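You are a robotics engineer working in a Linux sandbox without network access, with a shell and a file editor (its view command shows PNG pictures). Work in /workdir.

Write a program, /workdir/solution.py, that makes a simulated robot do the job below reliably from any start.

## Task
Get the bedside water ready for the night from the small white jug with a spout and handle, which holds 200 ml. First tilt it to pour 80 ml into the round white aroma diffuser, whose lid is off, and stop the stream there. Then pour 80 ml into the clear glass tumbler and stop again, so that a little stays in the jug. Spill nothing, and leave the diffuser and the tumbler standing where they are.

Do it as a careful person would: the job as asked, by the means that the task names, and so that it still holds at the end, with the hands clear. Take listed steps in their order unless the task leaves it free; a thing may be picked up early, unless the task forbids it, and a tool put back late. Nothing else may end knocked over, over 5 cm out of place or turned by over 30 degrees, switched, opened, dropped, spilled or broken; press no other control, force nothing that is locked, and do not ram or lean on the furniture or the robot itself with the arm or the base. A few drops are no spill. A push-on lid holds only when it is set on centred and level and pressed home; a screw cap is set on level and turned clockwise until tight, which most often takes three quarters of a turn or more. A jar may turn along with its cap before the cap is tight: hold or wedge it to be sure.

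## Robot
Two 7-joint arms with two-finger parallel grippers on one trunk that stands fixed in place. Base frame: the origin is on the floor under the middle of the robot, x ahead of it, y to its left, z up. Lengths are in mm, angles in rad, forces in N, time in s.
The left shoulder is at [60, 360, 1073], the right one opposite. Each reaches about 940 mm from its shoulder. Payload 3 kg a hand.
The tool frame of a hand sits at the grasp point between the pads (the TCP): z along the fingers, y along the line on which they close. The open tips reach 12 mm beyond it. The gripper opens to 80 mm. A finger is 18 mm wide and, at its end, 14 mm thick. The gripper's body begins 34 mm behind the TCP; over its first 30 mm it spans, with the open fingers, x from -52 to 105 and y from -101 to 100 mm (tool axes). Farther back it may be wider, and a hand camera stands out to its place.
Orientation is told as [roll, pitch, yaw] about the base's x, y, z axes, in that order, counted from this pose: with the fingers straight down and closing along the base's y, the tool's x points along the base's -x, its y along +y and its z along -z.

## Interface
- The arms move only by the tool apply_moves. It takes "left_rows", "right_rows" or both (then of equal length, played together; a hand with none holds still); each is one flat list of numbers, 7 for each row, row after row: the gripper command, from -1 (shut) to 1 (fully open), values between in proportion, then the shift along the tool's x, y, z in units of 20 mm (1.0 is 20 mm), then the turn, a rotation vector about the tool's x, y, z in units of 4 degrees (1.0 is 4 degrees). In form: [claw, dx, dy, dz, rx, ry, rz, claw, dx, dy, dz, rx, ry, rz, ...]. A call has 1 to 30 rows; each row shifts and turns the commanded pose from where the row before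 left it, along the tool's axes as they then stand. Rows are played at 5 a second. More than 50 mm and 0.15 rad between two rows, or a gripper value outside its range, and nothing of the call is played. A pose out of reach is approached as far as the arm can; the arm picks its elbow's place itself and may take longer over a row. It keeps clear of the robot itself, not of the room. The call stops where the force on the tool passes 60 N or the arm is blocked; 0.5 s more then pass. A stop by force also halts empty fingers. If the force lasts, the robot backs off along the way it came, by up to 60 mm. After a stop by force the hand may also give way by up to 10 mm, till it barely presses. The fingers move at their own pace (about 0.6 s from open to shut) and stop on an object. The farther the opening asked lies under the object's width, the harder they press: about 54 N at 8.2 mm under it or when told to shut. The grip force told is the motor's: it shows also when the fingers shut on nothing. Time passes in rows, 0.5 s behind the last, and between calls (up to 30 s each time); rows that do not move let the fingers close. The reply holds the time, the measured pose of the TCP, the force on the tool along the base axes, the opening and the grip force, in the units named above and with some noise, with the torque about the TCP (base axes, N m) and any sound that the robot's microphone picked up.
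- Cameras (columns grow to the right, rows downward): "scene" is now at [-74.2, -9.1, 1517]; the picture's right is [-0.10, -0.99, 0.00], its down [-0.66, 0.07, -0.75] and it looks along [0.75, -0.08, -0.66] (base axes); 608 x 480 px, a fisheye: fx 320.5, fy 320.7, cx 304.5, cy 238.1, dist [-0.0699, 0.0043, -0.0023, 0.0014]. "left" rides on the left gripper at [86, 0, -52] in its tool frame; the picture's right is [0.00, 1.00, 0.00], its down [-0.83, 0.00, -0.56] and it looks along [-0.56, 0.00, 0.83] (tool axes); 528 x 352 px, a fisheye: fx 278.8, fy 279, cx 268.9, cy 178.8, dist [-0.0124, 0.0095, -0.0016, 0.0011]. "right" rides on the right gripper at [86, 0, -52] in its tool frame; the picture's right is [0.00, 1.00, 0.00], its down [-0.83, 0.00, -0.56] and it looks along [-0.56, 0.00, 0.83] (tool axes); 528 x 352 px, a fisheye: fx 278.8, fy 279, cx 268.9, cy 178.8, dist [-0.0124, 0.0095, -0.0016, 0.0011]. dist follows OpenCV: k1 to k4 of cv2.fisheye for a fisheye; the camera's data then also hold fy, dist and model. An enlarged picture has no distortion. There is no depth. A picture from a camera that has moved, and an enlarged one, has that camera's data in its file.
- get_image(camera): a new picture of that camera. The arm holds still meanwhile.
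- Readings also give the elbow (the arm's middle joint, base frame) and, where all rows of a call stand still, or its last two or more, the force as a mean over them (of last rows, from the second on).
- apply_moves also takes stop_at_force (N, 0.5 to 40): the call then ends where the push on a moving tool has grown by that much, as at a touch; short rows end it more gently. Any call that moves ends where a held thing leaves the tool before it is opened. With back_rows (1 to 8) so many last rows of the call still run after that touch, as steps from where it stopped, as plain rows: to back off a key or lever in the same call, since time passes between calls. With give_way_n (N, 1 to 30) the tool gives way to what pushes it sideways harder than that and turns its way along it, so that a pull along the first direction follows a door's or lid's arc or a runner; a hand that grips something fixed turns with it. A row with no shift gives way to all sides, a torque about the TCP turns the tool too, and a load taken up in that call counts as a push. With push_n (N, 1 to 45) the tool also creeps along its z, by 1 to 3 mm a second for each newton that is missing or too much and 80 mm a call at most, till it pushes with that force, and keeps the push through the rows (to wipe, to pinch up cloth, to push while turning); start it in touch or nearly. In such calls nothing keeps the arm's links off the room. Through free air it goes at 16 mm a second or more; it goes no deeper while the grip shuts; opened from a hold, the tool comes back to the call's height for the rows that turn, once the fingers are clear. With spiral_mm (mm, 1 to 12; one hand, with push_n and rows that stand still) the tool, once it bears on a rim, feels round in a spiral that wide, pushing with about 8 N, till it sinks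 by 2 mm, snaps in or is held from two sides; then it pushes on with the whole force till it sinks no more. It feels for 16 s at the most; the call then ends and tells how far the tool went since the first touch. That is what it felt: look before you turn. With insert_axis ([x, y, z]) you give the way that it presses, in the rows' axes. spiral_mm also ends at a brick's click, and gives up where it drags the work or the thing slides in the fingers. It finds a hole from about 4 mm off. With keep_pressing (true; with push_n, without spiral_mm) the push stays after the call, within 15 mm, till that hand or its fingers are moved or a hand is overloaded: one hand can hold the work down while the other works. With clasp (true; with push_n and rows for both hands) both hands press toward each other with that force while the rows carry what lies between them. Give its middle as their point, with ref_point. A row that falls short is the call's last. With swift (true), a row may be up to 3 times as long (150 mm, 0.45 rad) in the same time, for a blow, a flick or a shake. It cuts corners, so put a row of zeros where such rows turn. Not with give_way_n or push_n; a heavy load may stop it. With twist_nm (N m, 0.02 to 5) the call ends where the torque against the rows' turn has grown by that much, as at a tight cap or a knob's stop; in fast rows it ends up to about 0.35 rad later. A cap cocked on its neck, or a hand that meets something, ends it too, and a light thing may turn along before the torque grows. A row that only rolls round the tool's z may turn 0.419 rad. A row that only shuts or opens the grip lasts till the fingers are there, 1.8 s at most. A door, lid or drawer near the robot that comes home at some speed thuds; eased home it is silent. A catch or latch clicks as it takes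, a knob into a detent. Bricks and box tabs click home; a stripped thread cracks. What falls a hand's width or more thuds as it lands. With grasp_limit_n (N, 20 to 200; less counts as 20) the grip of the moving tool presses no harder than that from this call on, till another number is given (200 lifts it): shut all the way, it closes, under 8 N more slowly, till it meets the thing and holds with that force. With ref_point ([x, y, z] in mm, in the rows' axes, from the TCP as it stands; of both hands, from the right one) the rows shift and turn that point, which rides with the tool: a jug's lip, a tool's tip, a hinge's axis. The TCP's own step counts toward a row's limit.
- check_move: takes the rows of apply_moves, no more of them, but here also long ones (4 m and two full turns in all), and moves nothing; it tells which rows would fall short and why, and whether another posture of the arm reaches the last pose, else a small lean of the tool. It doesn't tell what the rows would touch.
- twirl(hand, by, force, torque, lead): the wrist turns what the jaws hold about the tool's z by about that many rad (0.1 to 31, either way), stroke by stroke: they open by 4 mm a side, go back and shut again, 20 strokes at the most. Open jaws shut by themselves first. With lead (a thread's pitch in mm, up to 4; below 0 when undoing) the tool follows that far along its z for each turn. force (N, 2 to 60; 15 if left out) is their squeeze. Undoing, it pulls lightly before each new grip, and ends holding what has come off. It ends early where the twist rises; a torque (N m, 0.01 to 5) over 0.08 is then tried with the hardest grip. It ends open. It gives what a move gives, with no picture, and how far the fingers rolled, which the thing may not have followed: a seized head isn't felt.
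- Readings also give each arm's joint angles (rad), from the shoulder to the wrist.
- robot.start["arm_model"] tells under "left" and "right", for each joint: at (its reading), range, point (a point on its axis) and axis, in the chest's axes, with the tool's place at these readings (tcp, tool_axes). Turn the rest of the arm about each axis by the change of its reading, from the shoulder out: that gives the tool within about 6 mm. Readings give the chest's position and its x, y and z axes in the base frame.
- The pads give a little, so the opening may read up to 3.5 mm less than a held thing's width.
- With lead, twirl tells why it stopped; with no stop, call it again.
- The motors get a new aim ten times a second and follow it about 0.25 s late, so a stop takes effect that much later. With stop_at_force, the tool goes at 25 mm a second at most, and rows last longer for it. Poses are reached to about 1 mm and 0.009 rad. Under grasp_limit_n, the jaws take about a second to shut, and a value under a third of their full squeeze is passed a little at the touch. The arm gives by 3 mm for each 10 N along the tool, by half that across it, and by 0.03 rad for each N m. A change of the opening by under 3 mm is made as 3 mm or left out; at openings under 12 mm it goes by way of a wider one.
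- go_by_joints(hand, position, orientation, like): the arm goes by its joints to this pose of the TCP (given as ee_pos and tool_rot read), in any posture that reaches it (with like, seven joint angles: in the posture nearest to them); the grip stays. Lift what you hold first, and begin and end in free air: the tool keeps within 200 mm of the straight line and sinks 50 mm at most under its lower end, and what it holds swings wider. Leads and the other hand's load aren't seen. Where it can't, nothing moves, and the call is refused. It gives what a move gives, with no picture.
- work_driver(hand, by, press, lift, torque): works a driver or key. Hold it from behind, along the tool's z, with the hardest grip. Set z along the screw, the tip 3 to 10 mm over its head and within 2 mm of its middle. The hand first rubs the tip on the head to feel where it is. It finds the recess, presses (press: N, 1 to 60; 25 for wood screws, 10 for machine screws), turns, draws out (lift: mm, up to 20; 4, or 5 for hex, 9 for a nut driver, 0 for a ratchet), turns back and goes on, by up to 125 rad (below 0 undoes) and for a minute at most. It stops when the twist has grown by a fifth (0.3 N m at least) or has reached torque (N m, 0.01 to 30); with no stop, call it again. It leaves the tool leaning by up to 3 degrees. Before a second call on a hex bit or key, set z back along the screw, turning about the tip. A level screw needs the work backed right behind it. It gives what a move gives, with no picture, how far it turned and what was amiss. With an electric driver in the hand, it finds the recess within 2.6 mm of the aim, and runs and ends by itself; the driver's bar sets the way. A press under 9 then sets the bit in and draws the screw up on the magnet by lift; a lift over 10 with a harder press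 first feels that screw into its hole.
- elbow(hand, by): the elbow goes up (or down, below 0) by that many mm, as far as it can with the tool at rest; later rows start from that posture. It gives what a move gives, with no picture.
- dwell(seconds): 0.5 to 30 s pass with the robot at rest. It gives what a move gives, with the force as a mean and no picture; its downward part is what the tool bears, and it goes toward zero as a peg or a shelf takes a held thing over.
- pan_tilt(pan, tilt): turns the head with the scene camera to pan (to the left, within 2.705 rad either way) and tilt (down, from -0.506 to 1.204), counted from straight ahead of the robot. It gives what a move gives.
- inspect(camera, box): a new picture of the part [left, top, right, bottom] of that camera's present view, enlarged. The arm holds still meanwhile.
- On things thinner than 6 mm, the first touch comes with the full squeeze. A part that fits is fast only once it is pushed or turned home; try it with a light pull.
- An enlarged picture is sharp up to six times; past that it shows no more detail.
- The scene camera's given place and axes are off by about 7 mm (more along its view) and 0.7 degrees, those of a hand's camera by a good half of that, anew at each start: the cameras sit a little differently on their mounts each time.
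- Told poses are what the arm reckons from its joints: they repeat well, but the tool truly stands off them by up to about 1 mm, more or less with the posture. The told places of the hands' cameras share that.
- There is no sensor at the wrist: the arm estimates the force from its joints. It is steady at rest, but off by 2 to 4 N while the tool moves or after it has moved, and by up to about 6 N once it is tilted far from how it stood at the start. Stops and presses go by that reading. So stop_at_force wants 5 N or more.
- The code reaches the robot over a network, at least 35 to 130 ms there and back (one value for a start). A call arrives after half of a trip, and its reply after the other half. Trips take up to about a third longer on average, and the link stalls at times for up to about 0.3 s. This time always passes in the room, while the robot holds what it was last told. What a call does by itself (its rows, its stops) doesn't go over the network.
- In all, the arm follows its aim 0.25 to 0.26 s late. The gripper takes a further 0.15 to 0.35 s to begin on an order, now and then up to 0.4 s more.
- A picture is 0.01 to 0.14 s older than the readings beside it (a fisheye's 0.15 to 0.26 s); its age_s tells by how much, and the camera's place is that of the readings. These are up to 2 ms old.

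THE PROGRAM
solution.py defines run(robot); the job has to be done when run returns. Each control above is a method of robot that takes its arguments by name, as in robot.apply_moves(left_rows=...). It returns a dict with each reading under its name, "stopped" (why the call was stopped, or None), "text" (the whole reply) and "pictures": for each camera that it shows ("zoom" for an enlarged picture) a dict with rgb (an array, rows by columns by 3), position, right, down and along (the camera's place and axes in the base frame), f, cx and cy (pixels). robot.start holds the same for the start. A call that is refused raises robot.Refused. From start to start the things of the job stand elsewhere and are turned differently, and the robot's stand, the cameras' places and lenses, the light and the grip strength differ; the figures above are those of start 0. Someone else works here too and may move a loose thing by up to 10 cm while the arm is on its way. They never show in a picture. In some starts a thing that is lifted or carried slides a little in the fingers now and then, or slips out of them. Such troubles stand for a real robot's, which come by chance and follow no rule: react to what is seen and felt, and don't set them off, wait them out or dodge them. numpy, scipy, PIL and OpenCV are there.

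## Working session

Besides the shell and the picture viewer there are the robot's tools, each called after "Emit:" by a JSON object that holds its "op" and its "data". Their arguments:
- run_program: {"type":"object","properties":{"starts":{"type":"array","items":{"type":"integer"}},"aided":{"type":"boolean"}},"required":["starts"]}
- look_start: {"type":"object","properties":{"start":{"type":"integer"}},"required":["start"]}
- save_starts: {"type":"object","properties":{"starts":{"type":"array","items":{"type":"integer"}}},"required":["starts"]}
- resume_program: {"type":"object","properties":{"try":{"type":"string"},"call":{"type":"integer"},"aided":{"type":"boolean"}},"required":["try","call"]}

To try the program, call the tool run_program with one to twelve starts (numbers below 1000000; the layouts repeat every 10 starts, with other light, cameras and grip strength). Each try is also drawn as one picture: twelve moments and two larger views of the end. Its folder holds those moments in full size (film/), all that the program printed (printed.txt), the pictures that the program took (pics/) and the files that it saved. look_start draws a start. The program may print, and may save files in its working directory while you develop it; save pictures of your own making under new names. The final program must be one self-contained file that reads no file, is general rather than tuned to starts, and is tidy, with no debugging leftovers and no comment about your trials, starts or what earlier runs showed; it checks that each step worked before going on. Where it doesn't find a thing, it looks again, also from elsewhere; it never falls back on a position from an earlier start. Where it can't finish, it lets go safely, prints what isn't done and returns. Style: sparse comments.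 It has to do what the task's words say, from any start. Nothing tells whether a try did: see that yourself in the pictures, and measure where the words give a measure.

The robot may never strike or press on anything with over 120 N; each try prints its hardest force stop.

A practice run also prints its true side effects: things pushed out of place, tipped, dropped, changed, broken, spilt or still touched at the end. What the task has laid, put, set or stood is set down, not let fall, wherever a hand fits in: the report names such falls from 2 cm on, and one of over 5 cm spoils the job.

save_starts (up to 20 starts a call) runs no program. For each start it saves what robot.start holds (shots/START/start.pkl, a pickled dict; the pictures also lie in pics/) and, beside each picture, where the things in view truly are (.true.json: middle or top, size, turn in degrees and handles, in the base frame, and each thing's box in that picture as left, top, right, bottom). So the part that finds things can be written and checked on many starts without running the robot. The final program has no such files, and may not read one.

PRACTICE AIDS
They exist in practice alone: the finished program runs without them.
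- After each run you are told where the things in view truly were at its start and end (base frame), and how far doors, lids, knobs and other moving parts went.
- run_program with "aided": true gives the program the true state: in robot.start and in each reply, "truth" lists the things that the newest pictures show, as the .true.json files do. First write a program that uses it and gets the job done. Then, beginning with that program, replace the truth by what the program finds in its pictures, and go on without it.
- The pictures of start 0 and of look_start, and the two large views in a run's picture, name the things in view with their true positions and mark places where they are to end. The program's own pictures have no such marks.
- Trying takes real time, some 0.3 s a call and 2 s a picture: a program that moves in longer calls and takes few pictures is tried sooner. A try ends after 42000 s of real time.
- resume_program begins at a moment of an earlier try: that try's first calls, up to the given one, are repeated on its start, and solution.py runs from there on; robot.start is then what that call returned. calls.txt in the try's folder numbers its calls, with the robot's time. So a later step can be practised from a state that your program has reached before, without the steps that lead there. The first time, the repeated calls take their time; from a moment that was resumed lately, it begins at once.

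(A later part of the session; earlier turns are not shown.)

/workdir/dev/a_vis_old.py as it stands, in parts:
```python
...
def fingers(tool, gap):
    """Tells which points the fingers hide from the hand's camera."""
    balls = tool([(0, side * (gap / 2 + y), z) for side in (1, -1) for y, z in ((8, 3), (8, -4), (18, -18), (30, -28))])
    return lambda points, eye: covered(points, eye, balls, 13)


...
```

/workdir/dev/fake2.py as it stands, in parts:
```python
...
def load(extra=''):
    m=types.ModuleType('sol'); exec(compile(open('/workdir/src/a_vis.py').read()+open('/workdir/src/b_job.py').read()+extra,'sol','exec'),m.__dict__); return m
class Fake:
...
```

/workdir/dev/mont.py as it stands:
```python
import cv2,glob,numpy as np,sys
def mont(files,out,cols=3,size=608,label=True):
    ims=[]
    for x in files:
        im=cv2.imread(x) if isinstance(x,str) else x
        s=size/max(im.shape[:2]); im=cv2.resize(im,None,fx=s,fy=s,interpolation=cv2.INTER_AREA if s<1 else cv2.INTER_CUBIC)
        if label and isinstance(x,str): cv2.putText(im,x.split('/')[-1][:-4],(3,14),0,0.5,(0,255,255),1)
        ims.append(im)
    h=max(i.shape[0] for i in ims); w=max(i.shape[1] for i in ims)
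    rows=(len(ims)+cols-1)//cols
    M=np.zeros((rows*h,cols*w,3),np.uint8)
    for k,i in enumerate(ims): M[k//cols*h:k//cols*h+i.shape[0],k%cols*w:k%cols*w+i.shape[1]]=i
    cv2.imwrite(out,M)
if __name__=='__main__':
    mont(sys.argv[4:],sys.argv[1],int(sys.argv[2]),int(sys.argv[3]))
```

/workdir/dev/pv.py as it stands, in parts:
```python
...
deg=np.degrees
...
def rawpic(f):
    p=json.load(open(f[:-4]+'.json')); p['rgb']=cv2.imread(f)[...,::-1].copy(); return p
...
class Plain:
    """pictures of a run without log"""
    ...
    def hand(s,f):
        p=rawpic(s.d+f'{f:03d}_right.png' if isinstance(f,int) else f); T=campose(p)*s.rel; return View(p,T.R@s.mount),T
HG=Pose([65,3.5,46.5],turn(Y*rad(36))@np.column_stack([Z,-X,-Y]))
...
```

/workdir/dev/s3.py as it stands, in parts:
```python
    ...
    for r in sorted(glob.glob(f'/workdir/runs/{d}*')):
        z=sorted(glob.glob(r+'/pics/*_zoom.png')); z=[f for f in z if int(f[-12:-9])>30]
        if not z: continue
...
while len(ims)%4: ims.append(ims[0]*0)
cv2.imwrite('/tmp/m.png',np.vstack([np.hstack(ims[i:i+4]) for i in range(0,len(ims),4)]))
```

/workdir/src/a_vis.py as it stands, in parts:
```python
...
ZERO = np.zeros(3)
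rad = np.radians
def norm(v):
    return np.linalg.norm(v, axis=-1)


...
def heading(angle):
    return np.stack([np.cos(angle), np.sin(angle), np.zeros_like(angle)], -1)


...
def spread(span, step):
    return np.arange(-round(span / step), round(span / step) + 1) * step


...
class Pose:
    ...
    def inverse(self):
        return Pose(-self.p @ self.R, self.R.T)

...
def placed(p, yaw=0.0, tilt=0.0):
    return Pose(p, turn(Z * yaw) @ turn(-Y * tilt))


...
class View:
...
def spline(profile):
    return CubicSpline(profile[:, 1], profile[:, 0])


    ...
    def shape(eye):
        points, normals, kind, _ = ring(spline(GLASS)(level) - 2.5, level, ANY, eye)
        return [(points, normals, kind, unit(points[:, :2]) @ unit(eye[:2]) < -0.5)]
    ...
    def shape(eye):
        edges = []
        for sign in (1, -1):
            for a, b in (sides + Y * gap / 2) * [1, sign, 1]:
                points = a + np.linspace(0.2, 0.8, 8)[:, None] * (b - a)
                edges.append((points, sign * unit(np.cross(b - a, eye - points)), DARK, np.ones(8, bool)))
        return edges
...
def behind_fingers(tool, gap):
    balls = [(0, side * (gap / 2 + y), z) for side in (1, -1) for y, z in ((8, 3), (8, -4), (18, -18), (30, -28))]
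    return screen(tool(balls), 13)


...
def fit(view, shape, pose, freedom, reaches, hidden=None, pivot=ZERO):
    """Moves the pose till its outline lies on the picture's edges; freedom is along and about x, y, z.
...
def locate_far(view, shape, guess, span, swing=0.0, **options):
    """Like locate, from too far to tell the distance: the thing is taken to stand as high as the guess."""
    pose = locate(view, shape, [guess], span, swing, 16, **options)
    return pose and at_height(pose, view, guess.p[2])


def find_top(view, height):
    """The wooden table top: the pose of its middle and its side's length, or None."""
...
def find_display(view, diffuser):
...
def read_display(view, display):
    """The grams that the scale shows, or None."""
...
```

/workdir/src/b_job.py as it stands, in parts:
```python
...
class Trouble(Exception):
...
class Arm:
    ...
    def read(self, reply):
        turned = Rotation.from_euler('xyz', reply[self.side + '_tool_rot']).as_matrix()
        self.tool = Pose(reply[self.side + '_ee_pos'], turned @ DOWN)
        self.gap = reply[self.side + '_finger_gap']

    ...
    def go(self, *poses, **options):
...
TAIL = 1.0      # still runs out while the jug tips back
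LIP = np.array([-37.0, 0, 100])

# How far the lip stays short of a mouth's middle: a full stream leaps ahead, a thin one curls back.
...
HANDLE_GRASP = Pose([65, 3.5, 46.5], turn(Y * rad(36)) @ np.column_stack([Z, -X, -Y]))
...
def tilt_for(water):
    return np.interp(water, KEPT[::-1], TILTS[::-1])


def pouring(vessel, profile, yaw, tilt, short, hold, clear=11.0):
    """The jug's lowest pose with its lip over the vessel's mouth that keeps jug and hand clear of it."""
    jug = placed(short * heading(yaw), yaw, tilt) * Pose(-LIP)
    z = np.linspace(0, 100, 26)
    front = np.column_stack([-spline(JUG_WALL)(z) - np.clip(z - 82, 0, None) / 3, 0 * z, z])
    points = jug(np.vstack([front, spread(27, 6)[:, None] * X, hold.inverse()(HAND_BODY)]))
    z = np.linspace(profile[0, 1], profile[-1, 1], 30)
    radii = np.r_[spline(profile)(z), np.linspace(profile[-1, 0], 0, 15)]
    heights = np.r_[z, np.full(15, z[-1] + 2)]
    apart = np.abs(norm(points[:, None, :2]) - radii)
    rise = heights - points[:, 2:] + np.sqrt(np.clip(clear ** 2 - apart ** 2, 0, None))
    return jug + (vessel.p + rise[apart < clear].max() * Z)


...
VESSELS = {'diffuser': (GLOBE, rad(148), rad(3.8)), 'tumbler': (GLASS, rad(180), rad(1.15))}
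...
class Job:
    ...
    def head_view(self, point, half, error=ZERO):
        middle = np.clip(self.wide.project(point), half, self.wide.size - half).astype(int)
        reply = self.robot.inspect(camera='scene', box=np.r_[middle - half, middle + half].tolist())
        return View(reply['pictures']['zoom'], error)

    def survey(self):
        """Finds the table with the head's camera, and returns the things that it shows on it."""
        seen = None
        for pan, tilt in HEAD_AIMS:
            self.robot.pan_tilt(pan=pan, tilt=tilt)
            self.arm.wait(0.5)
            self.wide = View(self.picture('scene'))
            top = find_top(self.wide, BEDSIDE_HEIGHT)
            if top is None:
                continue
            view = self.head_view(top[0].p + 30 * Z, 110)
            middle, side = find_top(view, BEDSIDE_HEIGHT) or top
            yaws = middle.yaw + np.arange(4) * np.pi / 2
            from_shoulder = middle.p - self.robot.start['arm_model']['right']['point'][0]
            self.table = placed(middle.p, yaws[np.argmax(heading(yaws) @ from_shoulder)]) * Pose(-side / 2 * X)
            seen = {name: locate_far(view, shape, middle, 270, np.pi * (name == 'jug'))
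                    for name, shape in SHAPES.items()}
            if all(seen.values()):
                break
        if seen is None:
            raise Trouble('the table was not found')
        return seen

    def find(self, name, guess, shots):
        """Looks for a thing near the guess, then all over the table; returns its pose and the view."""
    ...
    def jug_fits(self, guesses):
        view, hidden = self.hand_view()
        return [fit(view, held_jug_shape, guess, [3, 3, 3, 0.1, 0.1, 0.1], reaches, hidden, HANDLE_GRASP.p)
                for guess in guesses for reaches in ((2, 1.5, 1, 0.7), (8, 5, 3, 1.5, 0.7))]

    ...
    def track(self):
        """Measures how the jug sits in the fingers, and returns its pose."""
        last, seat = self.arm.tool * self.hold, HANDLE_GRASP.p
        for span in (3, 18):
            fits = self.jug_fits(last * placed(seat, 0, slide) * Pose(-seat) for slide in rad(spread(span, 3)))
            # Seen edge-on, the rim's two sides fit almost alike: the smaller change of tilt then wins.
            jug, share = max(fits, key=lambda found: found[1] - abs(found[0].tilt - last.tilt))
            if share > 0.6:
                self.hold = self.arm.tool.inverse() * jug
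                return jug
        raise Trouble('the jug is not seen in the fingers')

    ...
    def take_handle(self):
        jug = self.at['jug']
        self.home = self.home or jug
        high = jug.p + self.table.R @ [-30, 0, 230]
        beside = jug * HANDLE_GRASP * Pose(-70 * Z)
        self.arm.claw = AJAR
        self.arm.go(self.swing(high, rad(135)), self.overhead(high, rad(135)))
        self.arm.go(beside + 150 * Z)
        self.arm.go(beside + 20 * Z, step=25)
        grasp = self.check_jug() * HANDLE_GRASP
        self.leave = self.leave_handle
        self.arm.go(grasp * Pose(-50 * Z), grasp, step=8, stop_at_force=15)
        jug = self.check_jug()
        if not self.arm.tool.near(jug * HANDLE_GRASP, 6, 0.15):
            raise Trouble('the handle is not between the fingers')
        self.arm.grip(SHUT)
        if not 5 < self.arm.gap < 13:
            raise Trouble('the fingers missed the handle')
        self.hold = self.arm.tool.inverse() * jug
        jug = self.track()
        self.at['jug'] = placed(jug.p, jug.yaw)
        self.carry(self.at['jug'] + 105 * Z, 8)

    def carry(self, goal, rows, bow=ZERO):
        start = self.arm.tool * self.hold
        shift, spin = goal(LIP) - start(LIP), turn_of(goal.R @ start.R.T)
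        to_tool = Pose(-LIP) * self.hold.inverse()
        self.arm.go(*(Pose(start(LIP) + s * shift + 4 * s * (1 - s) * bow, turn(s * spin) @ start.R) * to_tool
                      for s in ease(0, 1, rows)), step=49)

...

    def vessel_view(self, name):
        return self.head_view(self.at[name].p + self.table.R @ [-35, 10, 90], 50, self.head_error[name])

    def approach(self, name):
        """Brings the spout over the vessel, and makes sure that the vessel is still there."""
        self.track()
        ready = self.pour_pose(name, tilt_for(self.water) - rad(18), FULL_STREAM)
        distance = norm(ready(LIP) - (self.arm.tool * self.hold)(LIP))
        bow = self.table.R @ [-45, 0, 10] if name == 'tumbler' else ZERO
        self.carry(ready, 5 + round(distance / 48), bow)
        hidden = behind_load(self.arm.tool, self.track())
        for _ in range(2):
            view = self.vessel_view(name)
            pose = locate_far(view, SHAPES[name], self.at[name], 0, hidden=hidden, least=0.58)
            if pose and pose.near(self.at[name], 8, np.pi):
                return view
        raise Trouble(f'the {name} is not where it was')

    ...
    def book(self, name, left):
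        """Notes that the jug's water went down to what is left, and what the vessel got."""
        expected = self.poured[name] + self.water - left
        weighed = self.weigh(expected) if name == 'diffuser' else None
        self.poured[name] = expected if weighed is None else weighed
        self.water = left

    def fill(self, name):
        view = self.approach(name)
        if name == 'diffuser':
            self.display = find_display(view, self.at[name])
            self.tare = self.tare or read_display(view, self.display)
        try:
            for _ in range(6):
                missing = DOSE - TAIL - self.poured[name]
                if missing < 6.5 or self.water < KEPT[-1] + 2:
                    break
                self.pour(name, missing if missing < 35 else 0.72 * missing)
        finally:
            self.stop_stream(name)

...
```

```bash
cd /workdir && python - <<'E'
s=open('src/b_job.py').read()
def rep(a,b):
    global s
    assert s.count(a)==1,(s.count(a),a)
    s=s.replace(a,b)
rep('''        last, seat = self.arm.tool * self.hold, HANDLE_GRASP.p
        for span in (3, 18):
            fits = self.jug_fits(last * placed(seat, 0, slide) * Pose(-seat) for slide in rad(spread(span, 3)))
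''','''        last = self.arm.tool * self.hold
        for sag, slide, least in ((3, 4, 0.75), (15, 12, 0.6)):
            fits = self.jug_fits(last * slipped(*by) for by in product(rad(spread(sag, 3)), spread(slide, 4)))
''')
rep("            if share > 0.6:\n","            if share > least:\n")
rep('''def pouring(vessel''','''def carrying_tilt(water):
    """So far from pouring that the jug keeps its water if it sags in the fingers."""
    return tilt_for(water) - rad(45)


def slipped(sag, slide):
    """How the jug moves when it sags in the fingers and its curved handle slides through them."""
    return placed(HANDLE_GRASP(slide * X), 0, sag + slide / 60) * Pose(-HANDLE_GRASP.p)


def pouring(vessel''')
rep("LIP = np.array([-37.0, 0, 100])\n","LIP, BELLY = np.array([-37.0, 0, 100]), 36 * Z\n")
rep("        self.carry(self.at['jug'] + 105 * Z, 8)\n","        self.carry(self.at['jug'] * placed(105 * Z, 0, min(0, carrying_tilt(self.water))), 8)\n")
rep('''        distance = norm(ready(LIP) - (self.arm.tool * self.hold)(LIP))
        bow = self.table.R @ [-45, 0, 10] if name == 'tumbler' else ZERO
        self.carry(ready, 5 + round(distance / 48), bow)
''','''        beside = placed(ready(BELLY) + 10 * Z, ready.yaw, carrying_tilt(self.water)) * Pose(-BELLY)
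        distance = norm(beside(LIP) - (self.arm.tool * self.hold)(LIP))
        bow = self.table.R @ [-45, 0, 10] if name == 'tumbler' else ZERO
        self.carry(beside, 5 + round(distance / 48), bow)
        self.track()
        self.carry(ready, 7)
''')
rep('''    def vessel_view(self, name):
        return self.head_view(self.at[name].p + self.table.R @ [-35, 10, 90], 50, self.head_error[name])

''','')
rep('''    def survey(self):''','''    def close_up(self, vessel, error=ZERO):
        return self.head_view(vessel.p + self.table.R @ [-35, 10, 90], 50, error)

    def vessel_view(self, name):
        return self.close_up(self.at[name], self.head_error[name])

    def find_scale(self, view, diffuser):
        """Finds the scale's display, and notes once what it shows without the poured water."""
        self.display = find_display(view, diffuser)
        grams = read_display(view, self.display)
        if grams and not self.tare:
            self.tare = grams - self.poured['diffuser']

    def survey(self):''')
rep('''            raise Trouble('the table was not found')
''','''            raise Trouble('the table was not found')
        if seen['diffuser'] and not self.tare:
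            self.find_scale(self.close_up(seen['diffuser']), seen['diffuser'])
''')
rep('''            self.display = find_display(view, self.at[name])
            self.tare = self.tare or read_display(view, self.display)
''','''            self.find_scale(view, self.at[name])
            self.book(name, self.water)
''')
open('src/b_job.py','w').write(s)
E
cat src/a_vis.py src/b_job.py > solution.py
cat > dev/s6.py <<'E'
from pv import *
from itertools import product
def slipped(sag,slide): return placed(HG(slide*X),0,sag+slide/60)*Pose(-HG.p)
def track(v,T,hold,stages):
    last=T*hold; hid=behind_fingers(T,8.6)
    for k,(sag,slide,least) in enumerate(stages):
        fits=[fit(v,held_jug_shape,last*slipped(*b),[3,3,3,.1,.1,.1],r,hid,HG.p) for b in product(rad(spread(sag,3)),spread(slide,4)) for r in ((2,1.5,1,.7),(8,5,3,1.5,.7))]
        j,q=max(fits,key=lambda f:f[1]-abs(f[0].tilt-last.tilt))
        if q>least: return T.inverse()*j,q,k,deg(j.tilt)
    return hold,q,9,deg(j.tilt)
for s in (40,41,42,43,44,45,48,49):
    R=Plain(f'022_start{s}'); fs=[f for f in R.rights if abs(R.hand(f)[1].R[2,2])<0.3][2:12]
    a=b=HG.inverse(); out=[]
    for f in fs:
        v,T=R.hand(f); a,qa,ka,ta=track(v,T,a,((3,0,.6),(18,0,.6))); b,qb,kb,tb=track(v,T,b,((3,4,.75),(15,12,.6)))
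        out.append(f'{ta:.0f}:{tb-ta:+.1f}/{qb:.2f}'+'W'*kb)
    print(s,' '.join(out),flush=True)
E
cd dev; OMP_NUM_THREADS=1 python s6.py; OMP_NUM_THREADS=1 python - <<'E'
import os; os.makedirs('/tmp/f',exist_ok=True)
import fake2
for n in (0,1,4,8): fake2.go(n)
fake2.go(3,[(20,'tumbler',(60,130),0)])
E
```

```text
40 -1:+0.0/0.96 4:+0.8/0.97 19:+0.9/0.99 55:+0.4/0.84 60:+0.2/0.89 25:+0.9/0.99 41:+0.5/1.00 71:-0.3/0.98 77:-0.0/1.00 26:-0.7/0.99
41 0:+0.0/0.92 -1:+0.6/0.99 19:+0.2/0.98 55:+0.5/0.98 59:+0.6/0.96 25:+0.3/0.98 41:+0.6/0.99 71:-0.2/0.95 77:+0.0/0.93 25:-0.1/0.99
42 -0:+0.0/0.88 0:+0.4/0.93 19:-0.2/0.90 55:-0.2/0.90 60:-0.6/0.93 25:-0.2/0.89 42:-0.2/0.92 72:-0.0/0.90 77:+0.0/0.91 25:-0.3/0.93
43 -2:+0.0/0.90 1:-0.3/0.96 19:+0.0/0.92 56:-0.5/0.94 60:+0.1/0.95 25:+0.3/0.92 42:+0.1/0.97 71:+0.3/0.94 78:+0.1/0.94 25:+0.3/0.97
44 -0:+1.8/0.92 1:+0.6/0.99 19:+0.3/0.97 55:+0.1/0.96 60:+0.4/0.96 26:+0.4/0.97 41:-0.2/1.00 72:-0.1/0.97 78:-0.0/0.95 25:-0.0/1.00
45 0:+0.0/0.92 0:+0.0/0.94 19:+0.0/0.84 55:+0.0/0.96 60:+0.3/0.95 25:+0.7/0.84 42:-0.1/0.94 72:+0.4/0.94 77:+0.5/0.94 26:+0.5/0.92
48 -1:+0.3/0.93 5:+1.8/0.99 20:+0.5/0.97 55:+0.3/0.87 60:+0.1/0.89 26:+0.0/0.98 42:+0.1/0.99 72:+0.0/1.00 77:+0.0/0.99 25:+0.0/1.00
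49 -0:+0.0/0.95 0:-0.2/0.96 19:+0.0/0.97 55:-0.4/0.94 61:-0.2/0.96 25:-0.1/0.99 42:-0.1/1.00 73:+0.0/0.97 78:-0.0/0.97 25:+0.2/1.00
   posture [ 0.03  0.16  0.01  2.32 -0.    0.65  0.04]
The level in the tumbler shows about 80 ml
Done: 79 of 80 ml poured into the diffuser
Done: 80 of 80 ml poured into the tumbler
  -> 0 {'diffuser': 79, 'tumbler': 80, 'spill': 0} t 114 calls 44 ik 0.1 q7 -2.84 0.74 jug [-0.  0. -1.] 0
   posture [ 0.01  0.17  0.02  2.32 -0.01  0.65  0.04]
The level in the tumbler shows about 80 ml
Done: 79 of 80 ml poured into the diffuser
Done: 80 of 80 ml poured into the tumbler
  -> 1 {'diffuser': 79, 'tumbler': 80, 'spill': 0} t 104 calls 44 ik 0.2 q7 -0.97 0.77 jug [ 0. -0. -1.] 0
   posture [ 0.    0.16  0.04  2.32 -0.01  0.66  0.05]
The level in the tumbler shows about 80 ml
Done: 79 of 80 ml poured into the diffuser
Done: 80 of 80 ml poured into the tumbler
  -> 4 {'diffuser': 79, 'tumbler': 80, 'spill': 0} t 104 calls 44 ik 0.1 q7 -0.95 0.78 jug [ 0. -0. -1.] 0
   posture [ 0.06  0.16 -0.03  2.32  0.01  0.65  0.03]
The level in the tumbler shows about 80 ml
Done: 79 of 80 ml poured into the diffuser
Done: 80 of 80 ml poured into the tumbler
  -> 8 {'diffuser': 79, 'tumbler': 80, 'spill': 0} t 114 calls 44 ik 0.2 q7 -2.4 0.96 jug [-0. -0. -1.] 0
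   posture [ 0.04  0.16 -0.    2.32  0.    0.65  0.04]
Interrupted: the tumbler is not where it was
   posture [ 0.94  0.27 -0.9   2.31  0.33  0.69 -0.2 ]
The level in the tumbler shows about 80 ml
The tumbler now stands in the jug's place
Done: 79 of 80 ml poured into the diffuser
Done: 80 of 80 ml poured into the tumbler
NOT DONE: the jug was not put back
  -> 3 {'diffuser': 79, 'tumbler': 80, 'spill': 0} t 158 calls 63 ik 0.2 q7 -2.35 0.79 jug [  3. -57.  -1.] 135
```

```bash
cd /workdir/dev && cat > s7.py <<'E'
import os,io,contextlib; os.makedirs('/tmp/f',exist_ok=True)
import fake2,numpy as np
for n in range(10):
    with contextlib.redirect_stdout(io.StringIO()): f=fake2.go(n)
    m=f.m; z=np.linspace(0,100,21); a=np.linspace(0,6.283,36)
    J=(m.spline(m.JUG_WALL)(z)[:,None,None]*m.heading(a)+z[:,None,None]*m.Z).reshape(-1,3); J=np.vstack([J,12*m.heading(a),[m.LIP]])
    res={}
    for T,jug,c,gap in f.path:
        if not gap<12: continue
        d=[]
        for P in (jug(J),T(m.HAND_BODY)):
            best=999
            for name,(prof,_,_) in m.VESSELS.items():
                q=P-(f.E.inverse()*f.W[name]).p; zz=np.linspace(prof[0,1],prof[-1,1]+2,40); rr=m.spline(prof)(zz)
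                best=min(best,np.hypot(m.norm(q[:,None,:2])-rr,q[:,2:]-zz).min())
            d.append(best)
        d+= [T(m.HAND_BODY)[:,2].min(),-T(m.HAND_BODY)[:,0].max()]
        res[c]=np.minimum(res.get(c,999),d)
    print(n,' '.join('%d/%d/%d/%d'%tuple(v*[1,1,1,-1]) for v in res.values()))
E
OMP_NUM_THREADS=1 python s7.py; cat z_log.py | head -40; cat z_rest.py
```

```text
0 78/109/-38/39 74/110/-34/38 21/56/51/140 11/56/88/156 12/23/139/176 12/29/151/180 12/31/150/178 12/63/84/158 11/30/87/77 10/14/101/114 11/17/109/114 11/15/106/119 10/15/107/118 10/64/51/85 75/109/-30/39 77/109/-38/39 78/109/-38/39
1 91/109/-38/39 87/110/-34/38 21/56/51/140 11/56/88/156 12/23/139/176 12/29/151/180 12/31/150/178 12/63/84/158 11/30/87/37 10/14/101/75 11/17/109/75 11/15/106/79 10/15/107/78 8/64/51/47 88/109/-30/39 91/109/-38/39 91/109/-38/39
2 74/109/-38/39 69/110/-34/38 21/56/51/140 11/56/88/156 12/23/139/176 12/29/151/180 12/31/150/178 12/63/84/158 11/30/87/51 10/14/101/89 11/17/109/89 11/15/106/94 10/15/107/92 9/64/51/60 71/109/-30/39 73/109/-38/39 74/109/-38/39
3 98/109/-38/39 94/110/-34/38 21/56/51/140 11/56/88/156 12/23/139/176 12/29/151/180 12/31/150/178 12/63/84/158 11/30/87/85 10/14/101/123 11/17/109/123 11/15/106/127 10/15/107/126 10/65/51/93 95/109/-30/39 97/109/-38/39 98/109/-38/39
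4 79/109/-38/39 74/110/-34/38 21/56/51/140 11/56/88/156 12/23/139/176 12/29/151/180 12/31/150/178 12/63/84/158 11/30/87/40 10/14/101/77 11/17/109/77 11/15/106/82 10/15/107/81 8/64/51/49 76/109/-30/39 78/109/-38/39 79/109/-38/39
5 92/109/-38/39 88/110/-34/38 21/56/51/140 11/56/88/156 12/23/139/176 12/29/151/180 12/31/150/178 12/63/84/159 11/30/87/106 10/14/101/144 11/17/109/144 11/15/106/149 10/15/107/148 10/65/51/114 89/109/-30/39 91/109/-38/39 92/109/-38/39
6 75/109/-38/39 71/110/-34/38 21/56/51/140 11/56/88/156 12/23/139/176 12/29/151/180 12/31/150/178 12/63/84/158 11/30/87/84 10/14/101/122 11/17/109/122 11/15/106/127 10/15/107/125 10/65/51/92 72/109/-30/39 74/109/-38/39 75/109/-38/39
7 99/109/-38/39 98/110/-34/38 21/56/51/140 11/56/88/156 12/23/139/176 12/29/151/180 12/31/150/178 12/63/84/159 11/30/87/121 10/14/101/159 11/17/109/159 11/15/106/164 10/15/107/162 10/65/51/128 97/109/-30/39 99/109/-38/39 99/109/-38/39
8 89/109/-38/39 85/110/-34/38 21/56/51/140 11/56/88/156 12/23/139/176 12/29/151/180 12/31/150/178 12/63/84/158 11/30/87/85 10/14/101/123 11/17/109/123 11/15/106/128 10/15/107/126 10/65/51/93 86/109/-30/39 88/109/-38/39 89/109/-38/39
9 72/109/-38/39 67/110/-34/38 21/56/51/140 11/56/88/156 12/23/139/176 12/29/151/180 12/31/150/178 12/63/84/157 11/30/87/48 10/14/101/86 11/17/109/86 11/15/106/90 10/15/107/89 8/64/51/57 69/109/-30/39 71/109/-38/39 72/109/-38/39


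import pickle as _pk
_LOG=[]; _S={'clock':0,'T':{}}
def _tr(*a): open('trace.txt','a').write(f"{_S['clock']:6.1f} "+' '.join(str(np.round(x,2)) if isinstance(x,(float,np.ndarray)) else str(x) for x in a)+'\n')
class _Proxy:
    def __init__(s,r): s._r=r; s.start=r.start; s.Refused=r.Refused
    def __getattr__(s,n):
        def call(**kw):
            r=getattr(s._r,n)(**kw)
            if 'clock' in r: _S['clock']=r['clock']; _S['r']={k:v for k,v in r.items() if k.startswith('right')}
            if r.get('stopped'): _tr('STOP',r['stopped'])
            if n=='apply_moves' and 'right_rows' in kw: _tr('  move',len(kw['right_rows'])//7,r['right_joint angles'],'F',r['right_force'],'gap',r['right_finger_gap'],r['right_grip_force'])
            for t in r.get('truth') or []: _S['T'][t['name']]=t
            for k,p in (r.get('pictures') or {}).items():
                import sys; f=sys._getframe(); names=[]
                while f and f.f_code.co_name!='work': names.append(f.f_code.co_name); f=f.f_back
                names=[x for x in names if x not in('call','picture','shot','hand_view','head_view','vessel_view','w')][:4]
                p=dict(p); p['rgb']=cv2.imencode('.png',p['rgb'])[1]
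                _LOG.append(dict(tag=f"{len(_LOG)}:{'/'.join(names[::-1])}:{k}",pic=p,truth=r.get('truth'),r=_S.get('r'),clock=_S['clock'],state={a:_pk.loads(_pk.dumps(_plain(getattr(_S['job'],a)))) for a in('at','table','mount','head_error','hold','display','poured','water')}))
            return r
        return call
def _plain(x):
    if isinstance(x,Pose): return (x.p,x.R)
    if isinstance(x,dict): return {k:_plain(v) for k,v in x.items()}
    return x
_bf=best_fit
def best_fit(fits,least):
    _S['q']=round(max(f[1] for f in fits),2); _tr('  q',_S['q']); return _bf(fits,least)
def _after(name,fn):
    old=getattr(Job,name)
    def w(self,*a,**k):
        out=old(self,*a,**k); fn(self,out,*a); return out
    setattr(Job,name,w)
def _track(j,jug):
    g=j.hold.inverse(); t=_S['T'].get('milk jug',{})
    _tr('track tilt',np.degrees(jug.tilt),'true',t.get('tilt'),'seat',np.round(g.p,1),'rot',np.round(np.degrees(turn_of(g.R@HANDLE_GRASP.R.T)),1),'q',_S['q'],'gap',j.arm.gap)
_after('track',_track)
_after('__init__',lambda j,o,*a:_S.update(job=j))
_after('book',lambda j,o,name,*a:_tr('book',name,j.poured[name],'left',j.water))
def _rest(j,o):
    _views(j)
    j.approach('diffuser'); before=j.weigh(80)
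    j.tip('diffuser',[(t,8) for t in j.tilts_to(rad(118),rad(3.0))]); j.arm.wait(1.5)
    j.tip('diffuser',[(t,8) for t in j.tilts_to(rad(25),rad(5.2))])
    after=j.weigh(120); print('diffuser',before,'with rest',after,'-> tumbler',after and 200-after); j.track()
_after('check_level',_rest)
```

```bash
cd /workdir && cat src/a_vis.py src/b_job.py > solution.py && md5sum solution.py && awk 'length>120' solution.py | cut -c1-60
```

```text
eaca6906c07b974fb7bc36a00e8ddb9e  solution.py
    '0023321000367765102587788403884259724972038834971028835
    '0012210000246651002578972003667972002325972001104972000
    '1123321001467775203787789514774369722331159721101369620
    '1123321102467775214788799514764379722432269721124578411
    '1100122101002566200014798400136898300257788301476478302
    '1222222102677666413897666414884222104885332004997776304
    '0012221000246765201588788513785345414873222105986665205
    '2222222214777777623777789831232379620000377300001685100
    '0123321001466675303786579614883149823883148721687568511
    '0123321001467764103787788405973259725961038835972148833
```

Emit:
{"op": "run_program", "data": {"starts": [47,44,40,46,29,38]}}

```text
start 47: the program ran to its end; ended at 133 s after 82 calls; force stops 0; side effects: none; picture: runs/035_start47/film.png
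truly, at the start (base frame, mm): milk jug middle [483.0, -121.0, 542.0], turned 45.0 degrees; aroma diffuser middle [663.0, -160.0, 568.0], turned -135.0 degrees; tumbler middle [438.0, -8.0, 538.0], turned 129.0 degrees; fan head middle [625.0, 32.0, 714.0], turned to -0.0 degrees (shut 0.0, open 25.0); fan rotor middle [638.0, 19.0, 714.0], turned to -0.0 degrees (shut 0.0, open 360.0); desk fan plug middle [635.0, 221.0, 583.0], turned -45.0 degrees; desk fan middle [569.0, 71.0, 581.0], turned 45.0 degrees; fan off button middle [513.0, 85.0, 515.0], slid to -0.0 (shut 0.0, open 3.0); fan low button middle [516.0, 60.0, 515.0], slid to -0.0 (shut 0.0, open 3.0); fan high button middle [523.0, 39.0, 515.0], slid to -0.0 (shut 0.0, open 3.0); desk fan cord middle [599.0, 196.0, 509.0]; diffuser lid middle [711.0, 49.0, 512.0], turned -135.0 degrees; parcel scale tare button middle [633.0, -252.0, 516.0], slid to -0.0 (shut 0.0, open 3.0)
truly, at the end (base frame, mm): milk jug middle [482.0, -122.0, 542.0], turned 44.0 degrees; aroma diffuser middle [663.0, -160.0, 568.0], turned -135.0 degrees; tumbler middle [438.0, -8.0, 538.0], turned 129.0 degrees; parcel scale tare button middle [633.0, -252.0, 516.0], slid to -0.0 (shut 0.0, open 3.0); fan rotor middle [638.0, 19.0, 714.0], turned to -0.0 degrees (shut 0.0, open 360.0); aroma diffuser power button middle [624.0, -108.0, 568.0], slid to -0.0 (shut 0.0, open 3.0); fan head middle [625.0, 32.0, 714.0], turned to -0.0 degrees (shut 0.0, open 25.0); parcel scale middle [645.0, -175.0, 508.0], turned -121.0 degrees
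truly, parts that move: fan head turns from 0 (shut) to 25 (open) degrees: -0 at the start, -0 to -0 on the way, -0 at the end; fan rotor turns from 0 (shut) to 360 (open) degrees: -0 at the start, -0 to -0 on the way, -0 at the end; fan off button slides from 0 (shut) to 3 (open) mm: -0 at the start, -0 to -0 on the way, -0 at the end; fan low button slides from 0 (shut) to 3 (open) mm: -0 at the start, -0 to -0 on the way, -0 at the end; fan high button slides from 0 (shut) to 3 (open) mm: -0 at the start, -0 to -0 on the way, -0 at the end; parcel scale tare button slides from 0 (shut) to 3 (open) mm: -0 at the start, -0 to -0 on the way, -0 at the end; aroma diffuser power button slides from 0 (shut) to 3 (open) mm: -0 at the start, -0 to -0 on the way, -0 at the end; top bedside drawer slides from 0 (shut) to 292 (open) mm: 33 at the start, 33 to 33 on the way, 33 at the end
The level in the tumbler shows about 76 ml
Done: 82 of 80 ml poured into the diffuser
Done: 80 of 80 ml poured into the tumbler

start 44: the program ran to its end; ended at 129 s after 82 calls; force stops 0; side effects: none; picture: runs/035_start44/film.png
truly, at the start (base frame, mm): milk jug middle [452.0, -38.0, 551.0], turned -125.0 degrees; aroma diffuser middle [638.0, -62.0, 577.0], turned -134.0 degrees; tumbler middle [347.0, 34.0, 547.0], turned 46.0 degrees; fan head middle [597.0, 129.0, 723.0], turned to -0.0 degrees (shut 0.0, open 25.0); fan rotor middle [610.0, 116.0, 723.0], turned to -0.0 degrees (shut 0.0, open 360.0); desk fan plug middle [604.0, 319.0, 592.0], turned -44.0 degrees; desk fan middle [541.0, 167.0, 590.0], turned 46.0 degrees; fan off button middle [484.0, 180.0, 524.0], slid to -0.0 (shut 0.0, open 3.0); fan low button middle [488.0, 155.0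, 524.0], slid to -0.0 (shut 0.0, open 3.0); desk fan cord middle [568.0, 293.0, 518.0]; fan high button middle [495.0, 134.0, 524.0], slid to -0.0 (shut 0.0, open 3.0); diffuser lid middle [682.0, 148.0, 521.0], turned -134.0 degrees; parcel scale tare button middle [610.0, -155.0, 525.0], slid to -0.0 (shut 0.0, open 3.0); parcel scale middle [620.0, -77.0, 517.0], turned -120.0 degrees
truly, at the end (base frame, mm): milk jug middle [452.0, -40.0, 551.0], turned -126.0 degrees; aroma diffuser middle [638.0, -62.0, 577.0], turned -134.0 degrees; tumbler middle [347.0, 34.0, 547.0], turned 46.0 degrees; fan head middle [597.0, 129.0, 723.0], turned to -0.0 degrees (shut 0.0, open 25.0); fan rotor middle [610.0, 116.0, 723.0], turned to -0.0 degrees (shut 0.0, open 360.0); parcel scale tare button middle [610.0, -155.0, 525.0], slid to -0.0 (shut 0.0, open 3.0)
truly, parts that move: fan head turns from 0 (shut) to 25 (open) degrees: -0 at the start, -0 to -0 on the way, -0 at the end; fan rotor turns from 0 (shut) to 360 (open) degrees: -0 at the start, -0 to -0 on the way, -0 at the end; fan off button slides from 0 (shut) to 3 (open) mm: -0 at the start, -0 to -0 on the way, -0 at the end; fan low button slides from 0 (shut) to 3 (open) mm: -0 at the start, -0 to -0 on the way, -0 at the end; fan high button slides from 0 (shut) to 3 (open) mm: -0 at the start, -0 to -0 on the way, -0 at the end; parcel scale tare button slides from 0 (shut) to 3 (open) mm: -0 at the start, -0 to -0 on the way, -0 at the end; aroma diffuser power button slides from 0 (shut) to 3 (open) mm: -0 at the start, -0 to -0 on the way, -0 at the end; top bedside drawer slides from 0 (shut) to 292 (open) mm: 0 at the start, 0 to 0 on the way, 0 at the end
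The level in the tumbler shows about 80 ml
Done: 81 of 80 ml poured into the diffuser
Done: 81 of 80 ml poured into the tumbler

start 40: the program ran to its end; ended at 134 s after 82 calls; force stops 0; side effects: none; picture: runs/035_start40/film.png
truly, at the start (base frame, mm): milk jug middle [459.0, -158.0, 550.0], turned 40.0 degrees; aroma diffuser middle [634.0, -213.0, 576.0], turned -140.0 degrees; tumbler middle [390.0, -72.0, 546.0], turned 136.0 degrees; fan head middle [614.0, -18.0, 722.0], turned to -0.0 degrees (shut 0.0, open 25.0); fan rotor middle [626.0, -32.0, 722.0], turned to -0.0 degrees (shut 0.0, open 360.0); desk fan plug middle [642.0, 169.0, 590.0], turned -50.0 degrees; desk fan middle [563.0, 25.0, 589.0], turned 40.0 degrees; fan off button middle [508.0, 45.0, 523.0], slid to -0.0 (shut 0.0, open 3.0); desk fan cord middle [604.0, 147.0, 517.0]; fan high button middle [514.0, -2.0, 523.0], slid to -0.0 (shut 0.0, open 3.0); aroma diffuser power button middle [601.0, -157.0, 576.0], slid to -0.0 (shut 0.0, open 3.0); diffuser lid middle [701.0, -9.0, 520.0], turned -140.0 degrees; parcel scale tare button middle [596.0, -302.0, 524.0], slid to -0.0 (shut 0.0, open 3.0)
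truly, at the end (base frame, mm): milk jug middle [460.0, -157.0, 550.0], turned 39.0 degrees; aroma diffuser middle [634.0, -213.0, 576.0], turned -140.0 degrees; tumbler middle [390.0, -72.0, 546.0], turned 136.0 degrees; fan rotor middle [626.0, -32.0, 722.0], turned to -0.0 degrees (shut 0.0, open 360.0); fan head middle [614.0, -18.0, 722.0], turned to -0.0 degrees (shut 0.0, open 25.0); aroma diffuser power button middle [601.0, -157.0, 576.0], slid to -0.0 (shut 0.0, open 3.0); parcel scale tare button middle [596.0, -302.0, 524.0], slid to -0.0 (shut 0.0, open 3.0); parcel scale middle [615.0, -226.0, 516.0], turned -126.0 degrees; jar candle middle [769.0, -197.0, 548.0], turned -140.0 degrees
truly, parts that move: fan head turns from 0 (shut) to 25 (open) degrees: -0 at the start, -0 to -0 on the way, -0 at the end; fan rotor turns from 0 (shut) to 360 (open) degrees: -0 at the start, -0 to -0 on the way, -0 at the end; fan off button slides from 0 (shut) to 3 (open) mm: -0 at the start, -0 to -0 on the way, -0 at the end; fan high button slides from 0 (shut) to 3 (open) mm: -0 at the start, -0 to -0 on the way, -0 at the end; aroma diffuser power button slides from 0 (shut) to 3 (open) mm: -0 at the start, -0 to -0 on the way, -0 at the end; parcel scale tare button slides from 0 (shut) to 3 (open) mm: -0 at the start, -0 to -0 on the way, -0 at the end; top bedside drawer slides from 0 (shut) to 292 (open) mm: 41.3 at the start, 41.3 to 41.3 on the way, 41.3 at the end; fan low button slides from 0 (shut) to 3 (open) mm: -0 at the start, -0 to -0 on the way, -0 at the end
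The level in the tumbler shows about 78 ml
Done: 81 of 80 ml poured into the diffuser
Done: 79 of 80 ml poured into the tumbler

start 46: the program ran to its end; ended at 150 s after 91 calls; force stops 0; side effects: none; picture: runs/035_start46/film.png
truly, at the start (base frame, mm): milk jug middle [482.0, -26.0, 553.0], turned 44.0 degrees; aroma diffuser middle [662.0, -66.0, 579.0], turned -136.0 degrees; tumbler middle [419.0, 58.0, 549.0], turned 137.0 degrees; fan head middle [626.0, 126.0, 725.0], turned to -0.0 degrees (shut 0.0, open 25.0); fan rotor middle [639.0, 113.0, 725.0], turned to -0.0 degrees (shut 0.0, open 360.0); desk fan plug middle [638.0, 315.0, 593.0], turned -46.0 degrees; parcel scale tare button middle [631.0, -158.0, 527.0], slid to -0.0 (shut 0.0, open 3.0); parcel scale middle [643.0, -81.0, 518.0], turned -122.0 degrees; fan off button middle [514.0, 180.0, 526.0], slid to -0.0 (shut 0.0, open 3.0); desk fan middle [571.0, 165.0, 592.0], turned 44.0 degrees; fan high button middle [524.0, 134.0, 526.0], slid to -0.0 (shut 0.0, open 3.0); desk fan cord middle [602.0, 290.0, 519.0]
truly, at the end (base frame, mm): milk jug middle [482.0, -26.0, 553.0], turned 45.0 degrees; aroma diffuser middle [662.0, -66.0, 579.0], turned -136.0 degrees; tumbler middle [419.0, 58.0, 549.0], turned 137.0 degrees; fan head middle [626.0, 126.0, 725.0], turned to -0.0 degrees (shut 0.0, open 25.0); parcel scale tare button middle [631.0, -158.0, 527.0], slid to -0.0 (shut 0.0, open 3.0); fan rotor middle [639.0, 113.0, 725.0], turned to -0.0 degrees (shut 0.0, open 360.0)
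truly, parts that move: fan head turns from 0 (shut) to 25 (open) degrees: -0 at the start, -0 to -0 on the way, -0 at the end; fan rotor turns from 0 (shut) to 360 (open) degrees: -0 at the start, -0 to -0 on the way, -0 at the end; parcel scale tare button slides from 0 (shut) to 3 (open) mm: -0 at the start, -0 to -0 on the way, -0 at the end; fan off button slides from 0 (shut) to 3 (open) mm: -0 at the start, -0 to -0 on the way, -0 at the end; fan high button slides from 0 (shut) to 3 (open) mm: -0 at the start, -0 to -0 on the way, -0 at the end; aroma diffuser power button slides from 0 (shut) to 3 (open) mm: -0 at the start, -0 to -0 on the way, -0 at the end; top bedside drawer slides from 0 (shut) to 292 (open) mm: 47.7 at the start, 47.7 to 47.7 on the way, 47.7 at the end; middle bedside drawer slides from 0 (shut) to 292 (open) mm: 0 at the start, 0 to 0 on the way, 0 at the end
The level in the tumbler shows about 77 ml
Done: 80 of 80 ml poured into the diffuser
Done: 79 of 80 ml poured into the tumbler

start 29: the program ran to its end; ended at 135 s after 82 calls; force stops 0; side effects: none; picture: runs/035_start29/film.png
truly, at the start (base frame, mm): milk jug middle [459.0, -29.0, 551.0], turned 50.0 degrees; aroma diffuser middle [641.0, -53.0, 577.0], turned -130.0 degrees; tumbler middle [356.0, 23.0, 547.0], turned -70.0 degrees; fan head middle [587.0, 136.0, 723.0], turned to -0.0 degrees (shut 0.0, open 25.0); fan rotor middle [601.0, 124.0, 723.0], turned to -0.0 degrees (shut 0.0, open 360.0); desk fan plug middle [582.0, 325.0, 591.0], turned -40.0 degrees; desk fan middle [529.0, 169.0, 589.0], turned 50.0 degrees; fan high button middle [485.0, 134.0, 524.0], slid to -0.0 (shut 0.0, open 3.0); fan off button middle [471.0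, 179.0, 524.0], slid to -0.0 (shut 0.0, open 3.0)
truly, at the end (base frame, mm): milk jug middle [456.0, -29.0, 551.0], turned 56.0 degrees; aroma diffuser middle [641.0, -53.0, 577.0], turned -130.0 degrees; tumbler middle [356.0, 23.0, 547.0], turned -70.0 degrees; fan head middle [587.0, 136.0, 723.0], turned to -0.0 degrees (shut 0.0, open 25.0); fan rotor middle [601.0, 124.0, 723.0], turned to -0.0 degrees (shut 0.0, open 360.0); parcel scale tare button middle [619.0, -147.0, 525.0], slid to -0.0 (shut 0.0, open 3.0)
truly, parts that move: fan head turns from 0 (shut) to 25 (open) degrees: -0 at the start, -0 to -0 on the way, -0 at the end; fan rotor turns from 0 (shut) to 360 (open) degrees: -0 at the start, -0 to -0 on the way, -0 at the end; fan high button slides from 0 (shut) to 3 (open) mm: -0 at the start, -0 to -0 on the way, -0 at the end; fan off button slides from 0 (shut) to 3 (open) mm: -0 at the start, -0 to -0 on the way, -0 at the end; parcel scale tare button slides from 0 (shut) to 3 (open) mm: -0 at the start, -0 to -0 on the way, -0 at the end; aroma diffuser power button slides from 0 (shut) to 3 (open) mm: -0 at the start, -0 to -0 on the way, -0 at the end; top bedside drawer slides from 0 (shut) to 292 (open) mm: 0 at the start, 0 to 0 on the way, 0 at the end; middle bedside drawer slides from 0 (shut) to 292 (open) mm: 0 at the start, 0 to 0 on the way, 0 at the end
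The level in the tumbler shows about 82 ml
Done: 80 of 80 ml poured into the diffuser
Done: 76 of 80 ml poured into the tumbler

start 38: the program ran to its end; ended at 140 s after 82 calls; force stops 0; side effects: none; picture: runs/035_start38/film.png
truly, at the start (base frame, mm): milk jug middle [470.0, 28.0, 542.0], turned 52.0 degrees; aroma diffuser middle [653.0, 11.0, 568.0], turned -128.0 degrees; tumbler middle [384.0, 110.0, 538.0], turned -5.0 degrees; fan head middle [592.0, 198.0, 714.0], turned to -0.0 degrees (shut 0.0, open 25.0); fan rotor middle [607.0, 186.0, 714.0], turned to -0.0 degrees (shut 0.0, open 360.0); parcel scale tare button middle [634.0, -83.0, 516.0], slid to -0.0 (shut 0.0, open 3.0); parcel scale middle [637.0, -5.0, 507.0], turned -114.0 degrees; desk fan plug middle [580.0, 387.0, 582.0], turned -38.0 degrees; jar candle middle [781.0, 55.0, 539.0], turned -128.0 degrees; desk fan middle [533.0, 229.0, 580.0], turned 52.0 degrees; desk fan cord middle [547.0, 357.0, 508.0]
truly, at the end (base frame, mm): milk jug middle [471.0, 27.0, 542.0], turned 51.0 degrees; aroma diffuser middle [653.0, 11.0, 568.0], turned -128.0 degrees; tumbler middle [384.0, 110.0, 538.0], turned -5.0 degrees; fan head middle [592.0, 198.0, 714.0], turned to -0.0 degrees (shut 0.0, open 25.0); fan rotor middle [607.0, 186.0, 714.0], turned to -0.0 degrees (shut 0.0, open 360.0)
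truly, parts that move: fan head turns from 0 (shut) to 25 (open) degrees: -0 at the start, -0 to -0 on the way, -0 at the end; fan rotor turns from 0 (shut) to 360 (open) degrees: -0 at the start, -0 to -0 on the way, -0 at the end; parcel scale tare button slides from 0 (shut) to 3 (open) mm: -0 at the start, -0 to -0 on the way, -0 at the end; aroma diffuser power button slides from 0 (shut) to 3 (open) mm: -0 at the start, -0 to -0 on the way, -0 at the end; fan high button slides from 0 (shut) to 3 (open) mm: -0 at the start, -0 to -0 on the way, -0 at the end; fan low button slides from 0 (shut) to 3 (open) mm: -0 at the start, -0 to -0 on the way, -0 at the end; top bedside drawer slides from 0 (shut) to 292 (open) mm: 53.4 at the start, 53.4 to 53.4 on the way, 53.4 at the end; fan off button slides from 0 (shut) to 3 (open) mm: -0 at the start, -0 to -0 on the way, -0 at the end
The level in the tumbler shows about 80 ml
Done: 82 of 80 ml poured into the diffuser
Done: 80 of 80 ml poured into the tumbler
```

```bash
cd /workdir/dev && cp ../src/b_job.py b_job_035.py && cat > s8.py <<'E'
from pv import *
ims=[]
for r in sorted(glob.glob(f'/workdir/runs/{sys.argv[1]}*')):
    z=sorted(glob.glob(r+'/pics/*_zoom.png')); row=[]
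    al=[np.array(json.load(open(f[:-4]+'.json'))['along']) for f in z]
    dz=[f for f,a in zip(z[1:],al[1:]) if norm(a-al[1])<0.05]
    for f,crop in ((dz[-1],(slice(200,480),slice(40,480))),(z[-1],(slice(0,330),slice(100,480)))):
        im=cv2.resize(cv2.imread(f),(480,480))[crop]; im=cv2.resize(im,None,fx=250/im.shape[0],fy=250/im.shape[0],interpolation=cv2.INTER_AREA); row.append(im)
    im=np.hstack(row); cv2.putText(im,r.split('/')[-1],(3,14),0,0.5,(0,0,255),1); ims.append(im)
while len(ims)%2: ims.append(ims[0]*0)
cv2.imwrite('/tmp/m.png',np.vstack([np.hstack(ims[i:i+2]) for i in range(0,len(ims),2)]))
E
python s8.py 035; sed -n 58,92p ../runs/035_start46/calls.txt | tr '\n' ';'
```

```text
58 89.6 s get_image;59 92.7 s apply_moves;60 93.7 s dwell;61 93.8 s get_image;62 96.8 s apply_moves;63 96.8 s inspect;64 99.1 s apply_moves;65 99.2 s get_image;66 100.9 s apply_moves;67 102.5 s apply_moves;68 104.8 s apply_moves;69 104.9 s get_image;70 106.6 s apply_moves;71 111.0 s apply_moves;72 111.0 s get_image;73 116.7 s apply_moves;74 116.8 s get_image;75 119.2 s apply_moves;76 121.0 s apply_moves;77 127.0 s apply_moves;78 128.1 s apply_moves;79 129.6 s apply_moves;80 131.4 s apply_moves;81 131.4 s get_image;82 133.1 s apply_moves;83 133.2 s get_image;84 135.6 s apply_moves;85 137.7 s apply_moves;86 141.5 s apply_moves;87 142.8 s apply_moves;88 144.4 s apply_moves;89 146.2 s apply_moves;90 146.2 s get_image;91 149.8 s apply_moves;
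```

View /tmp/m.png

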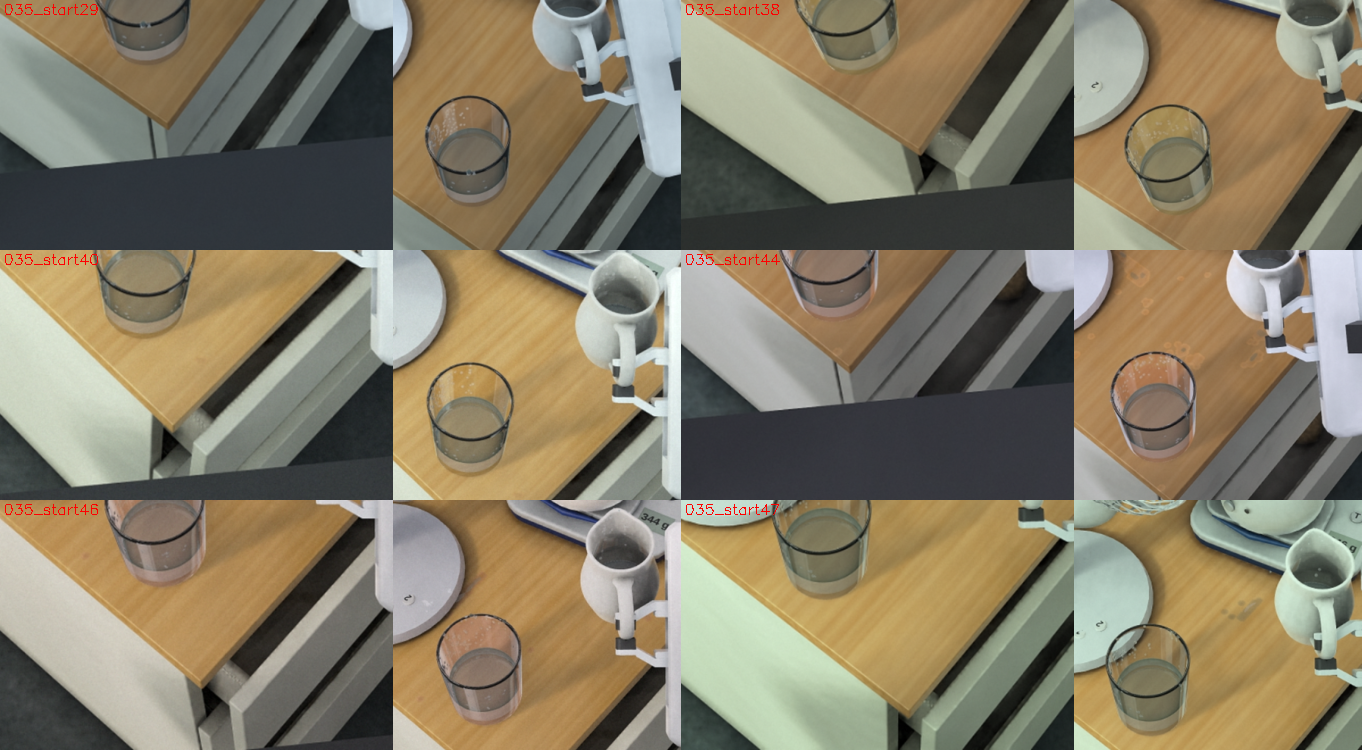

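```bash
cd /workdir/dev && sed -i 's/(dz\[-1\],/(z[-3],/' s8.py && python s8.py 035; cat > s9.py <<'E'
from pv import *
for r in sorted(glob.glob(f'/workdir/runs/{sys.argv[1]}*')):
    z=sorted(glob.glob(r+'/pics/*_zoom.png')); v=View(rawpic(z[0])); mid,_=find_top(v,500); d=locate_far(v,diffuser_shape,mid,270)
    v=View(rawpic(z[1])); disp=find_display(v,d); print(r[-11:],[read_display(View(rawpic(f)),disp) for f in z[1:-2]])
E
OMP_NUM_THREADS=1 python s9.py 035
```

```text
035_start29 [264, 264, 264, 319, 343, 344]
035_start38 [264, 264, 264, 318, 344, 346]
035_start40 [264, 264, 264, 322, 343, 345]
035_start44 [264, 264, 264, 317, 344, 345]
035_start46 [264, 264, 264, 319, 343, 344]
035_start47 [264, 264, 264, 318, 344, 346]
```

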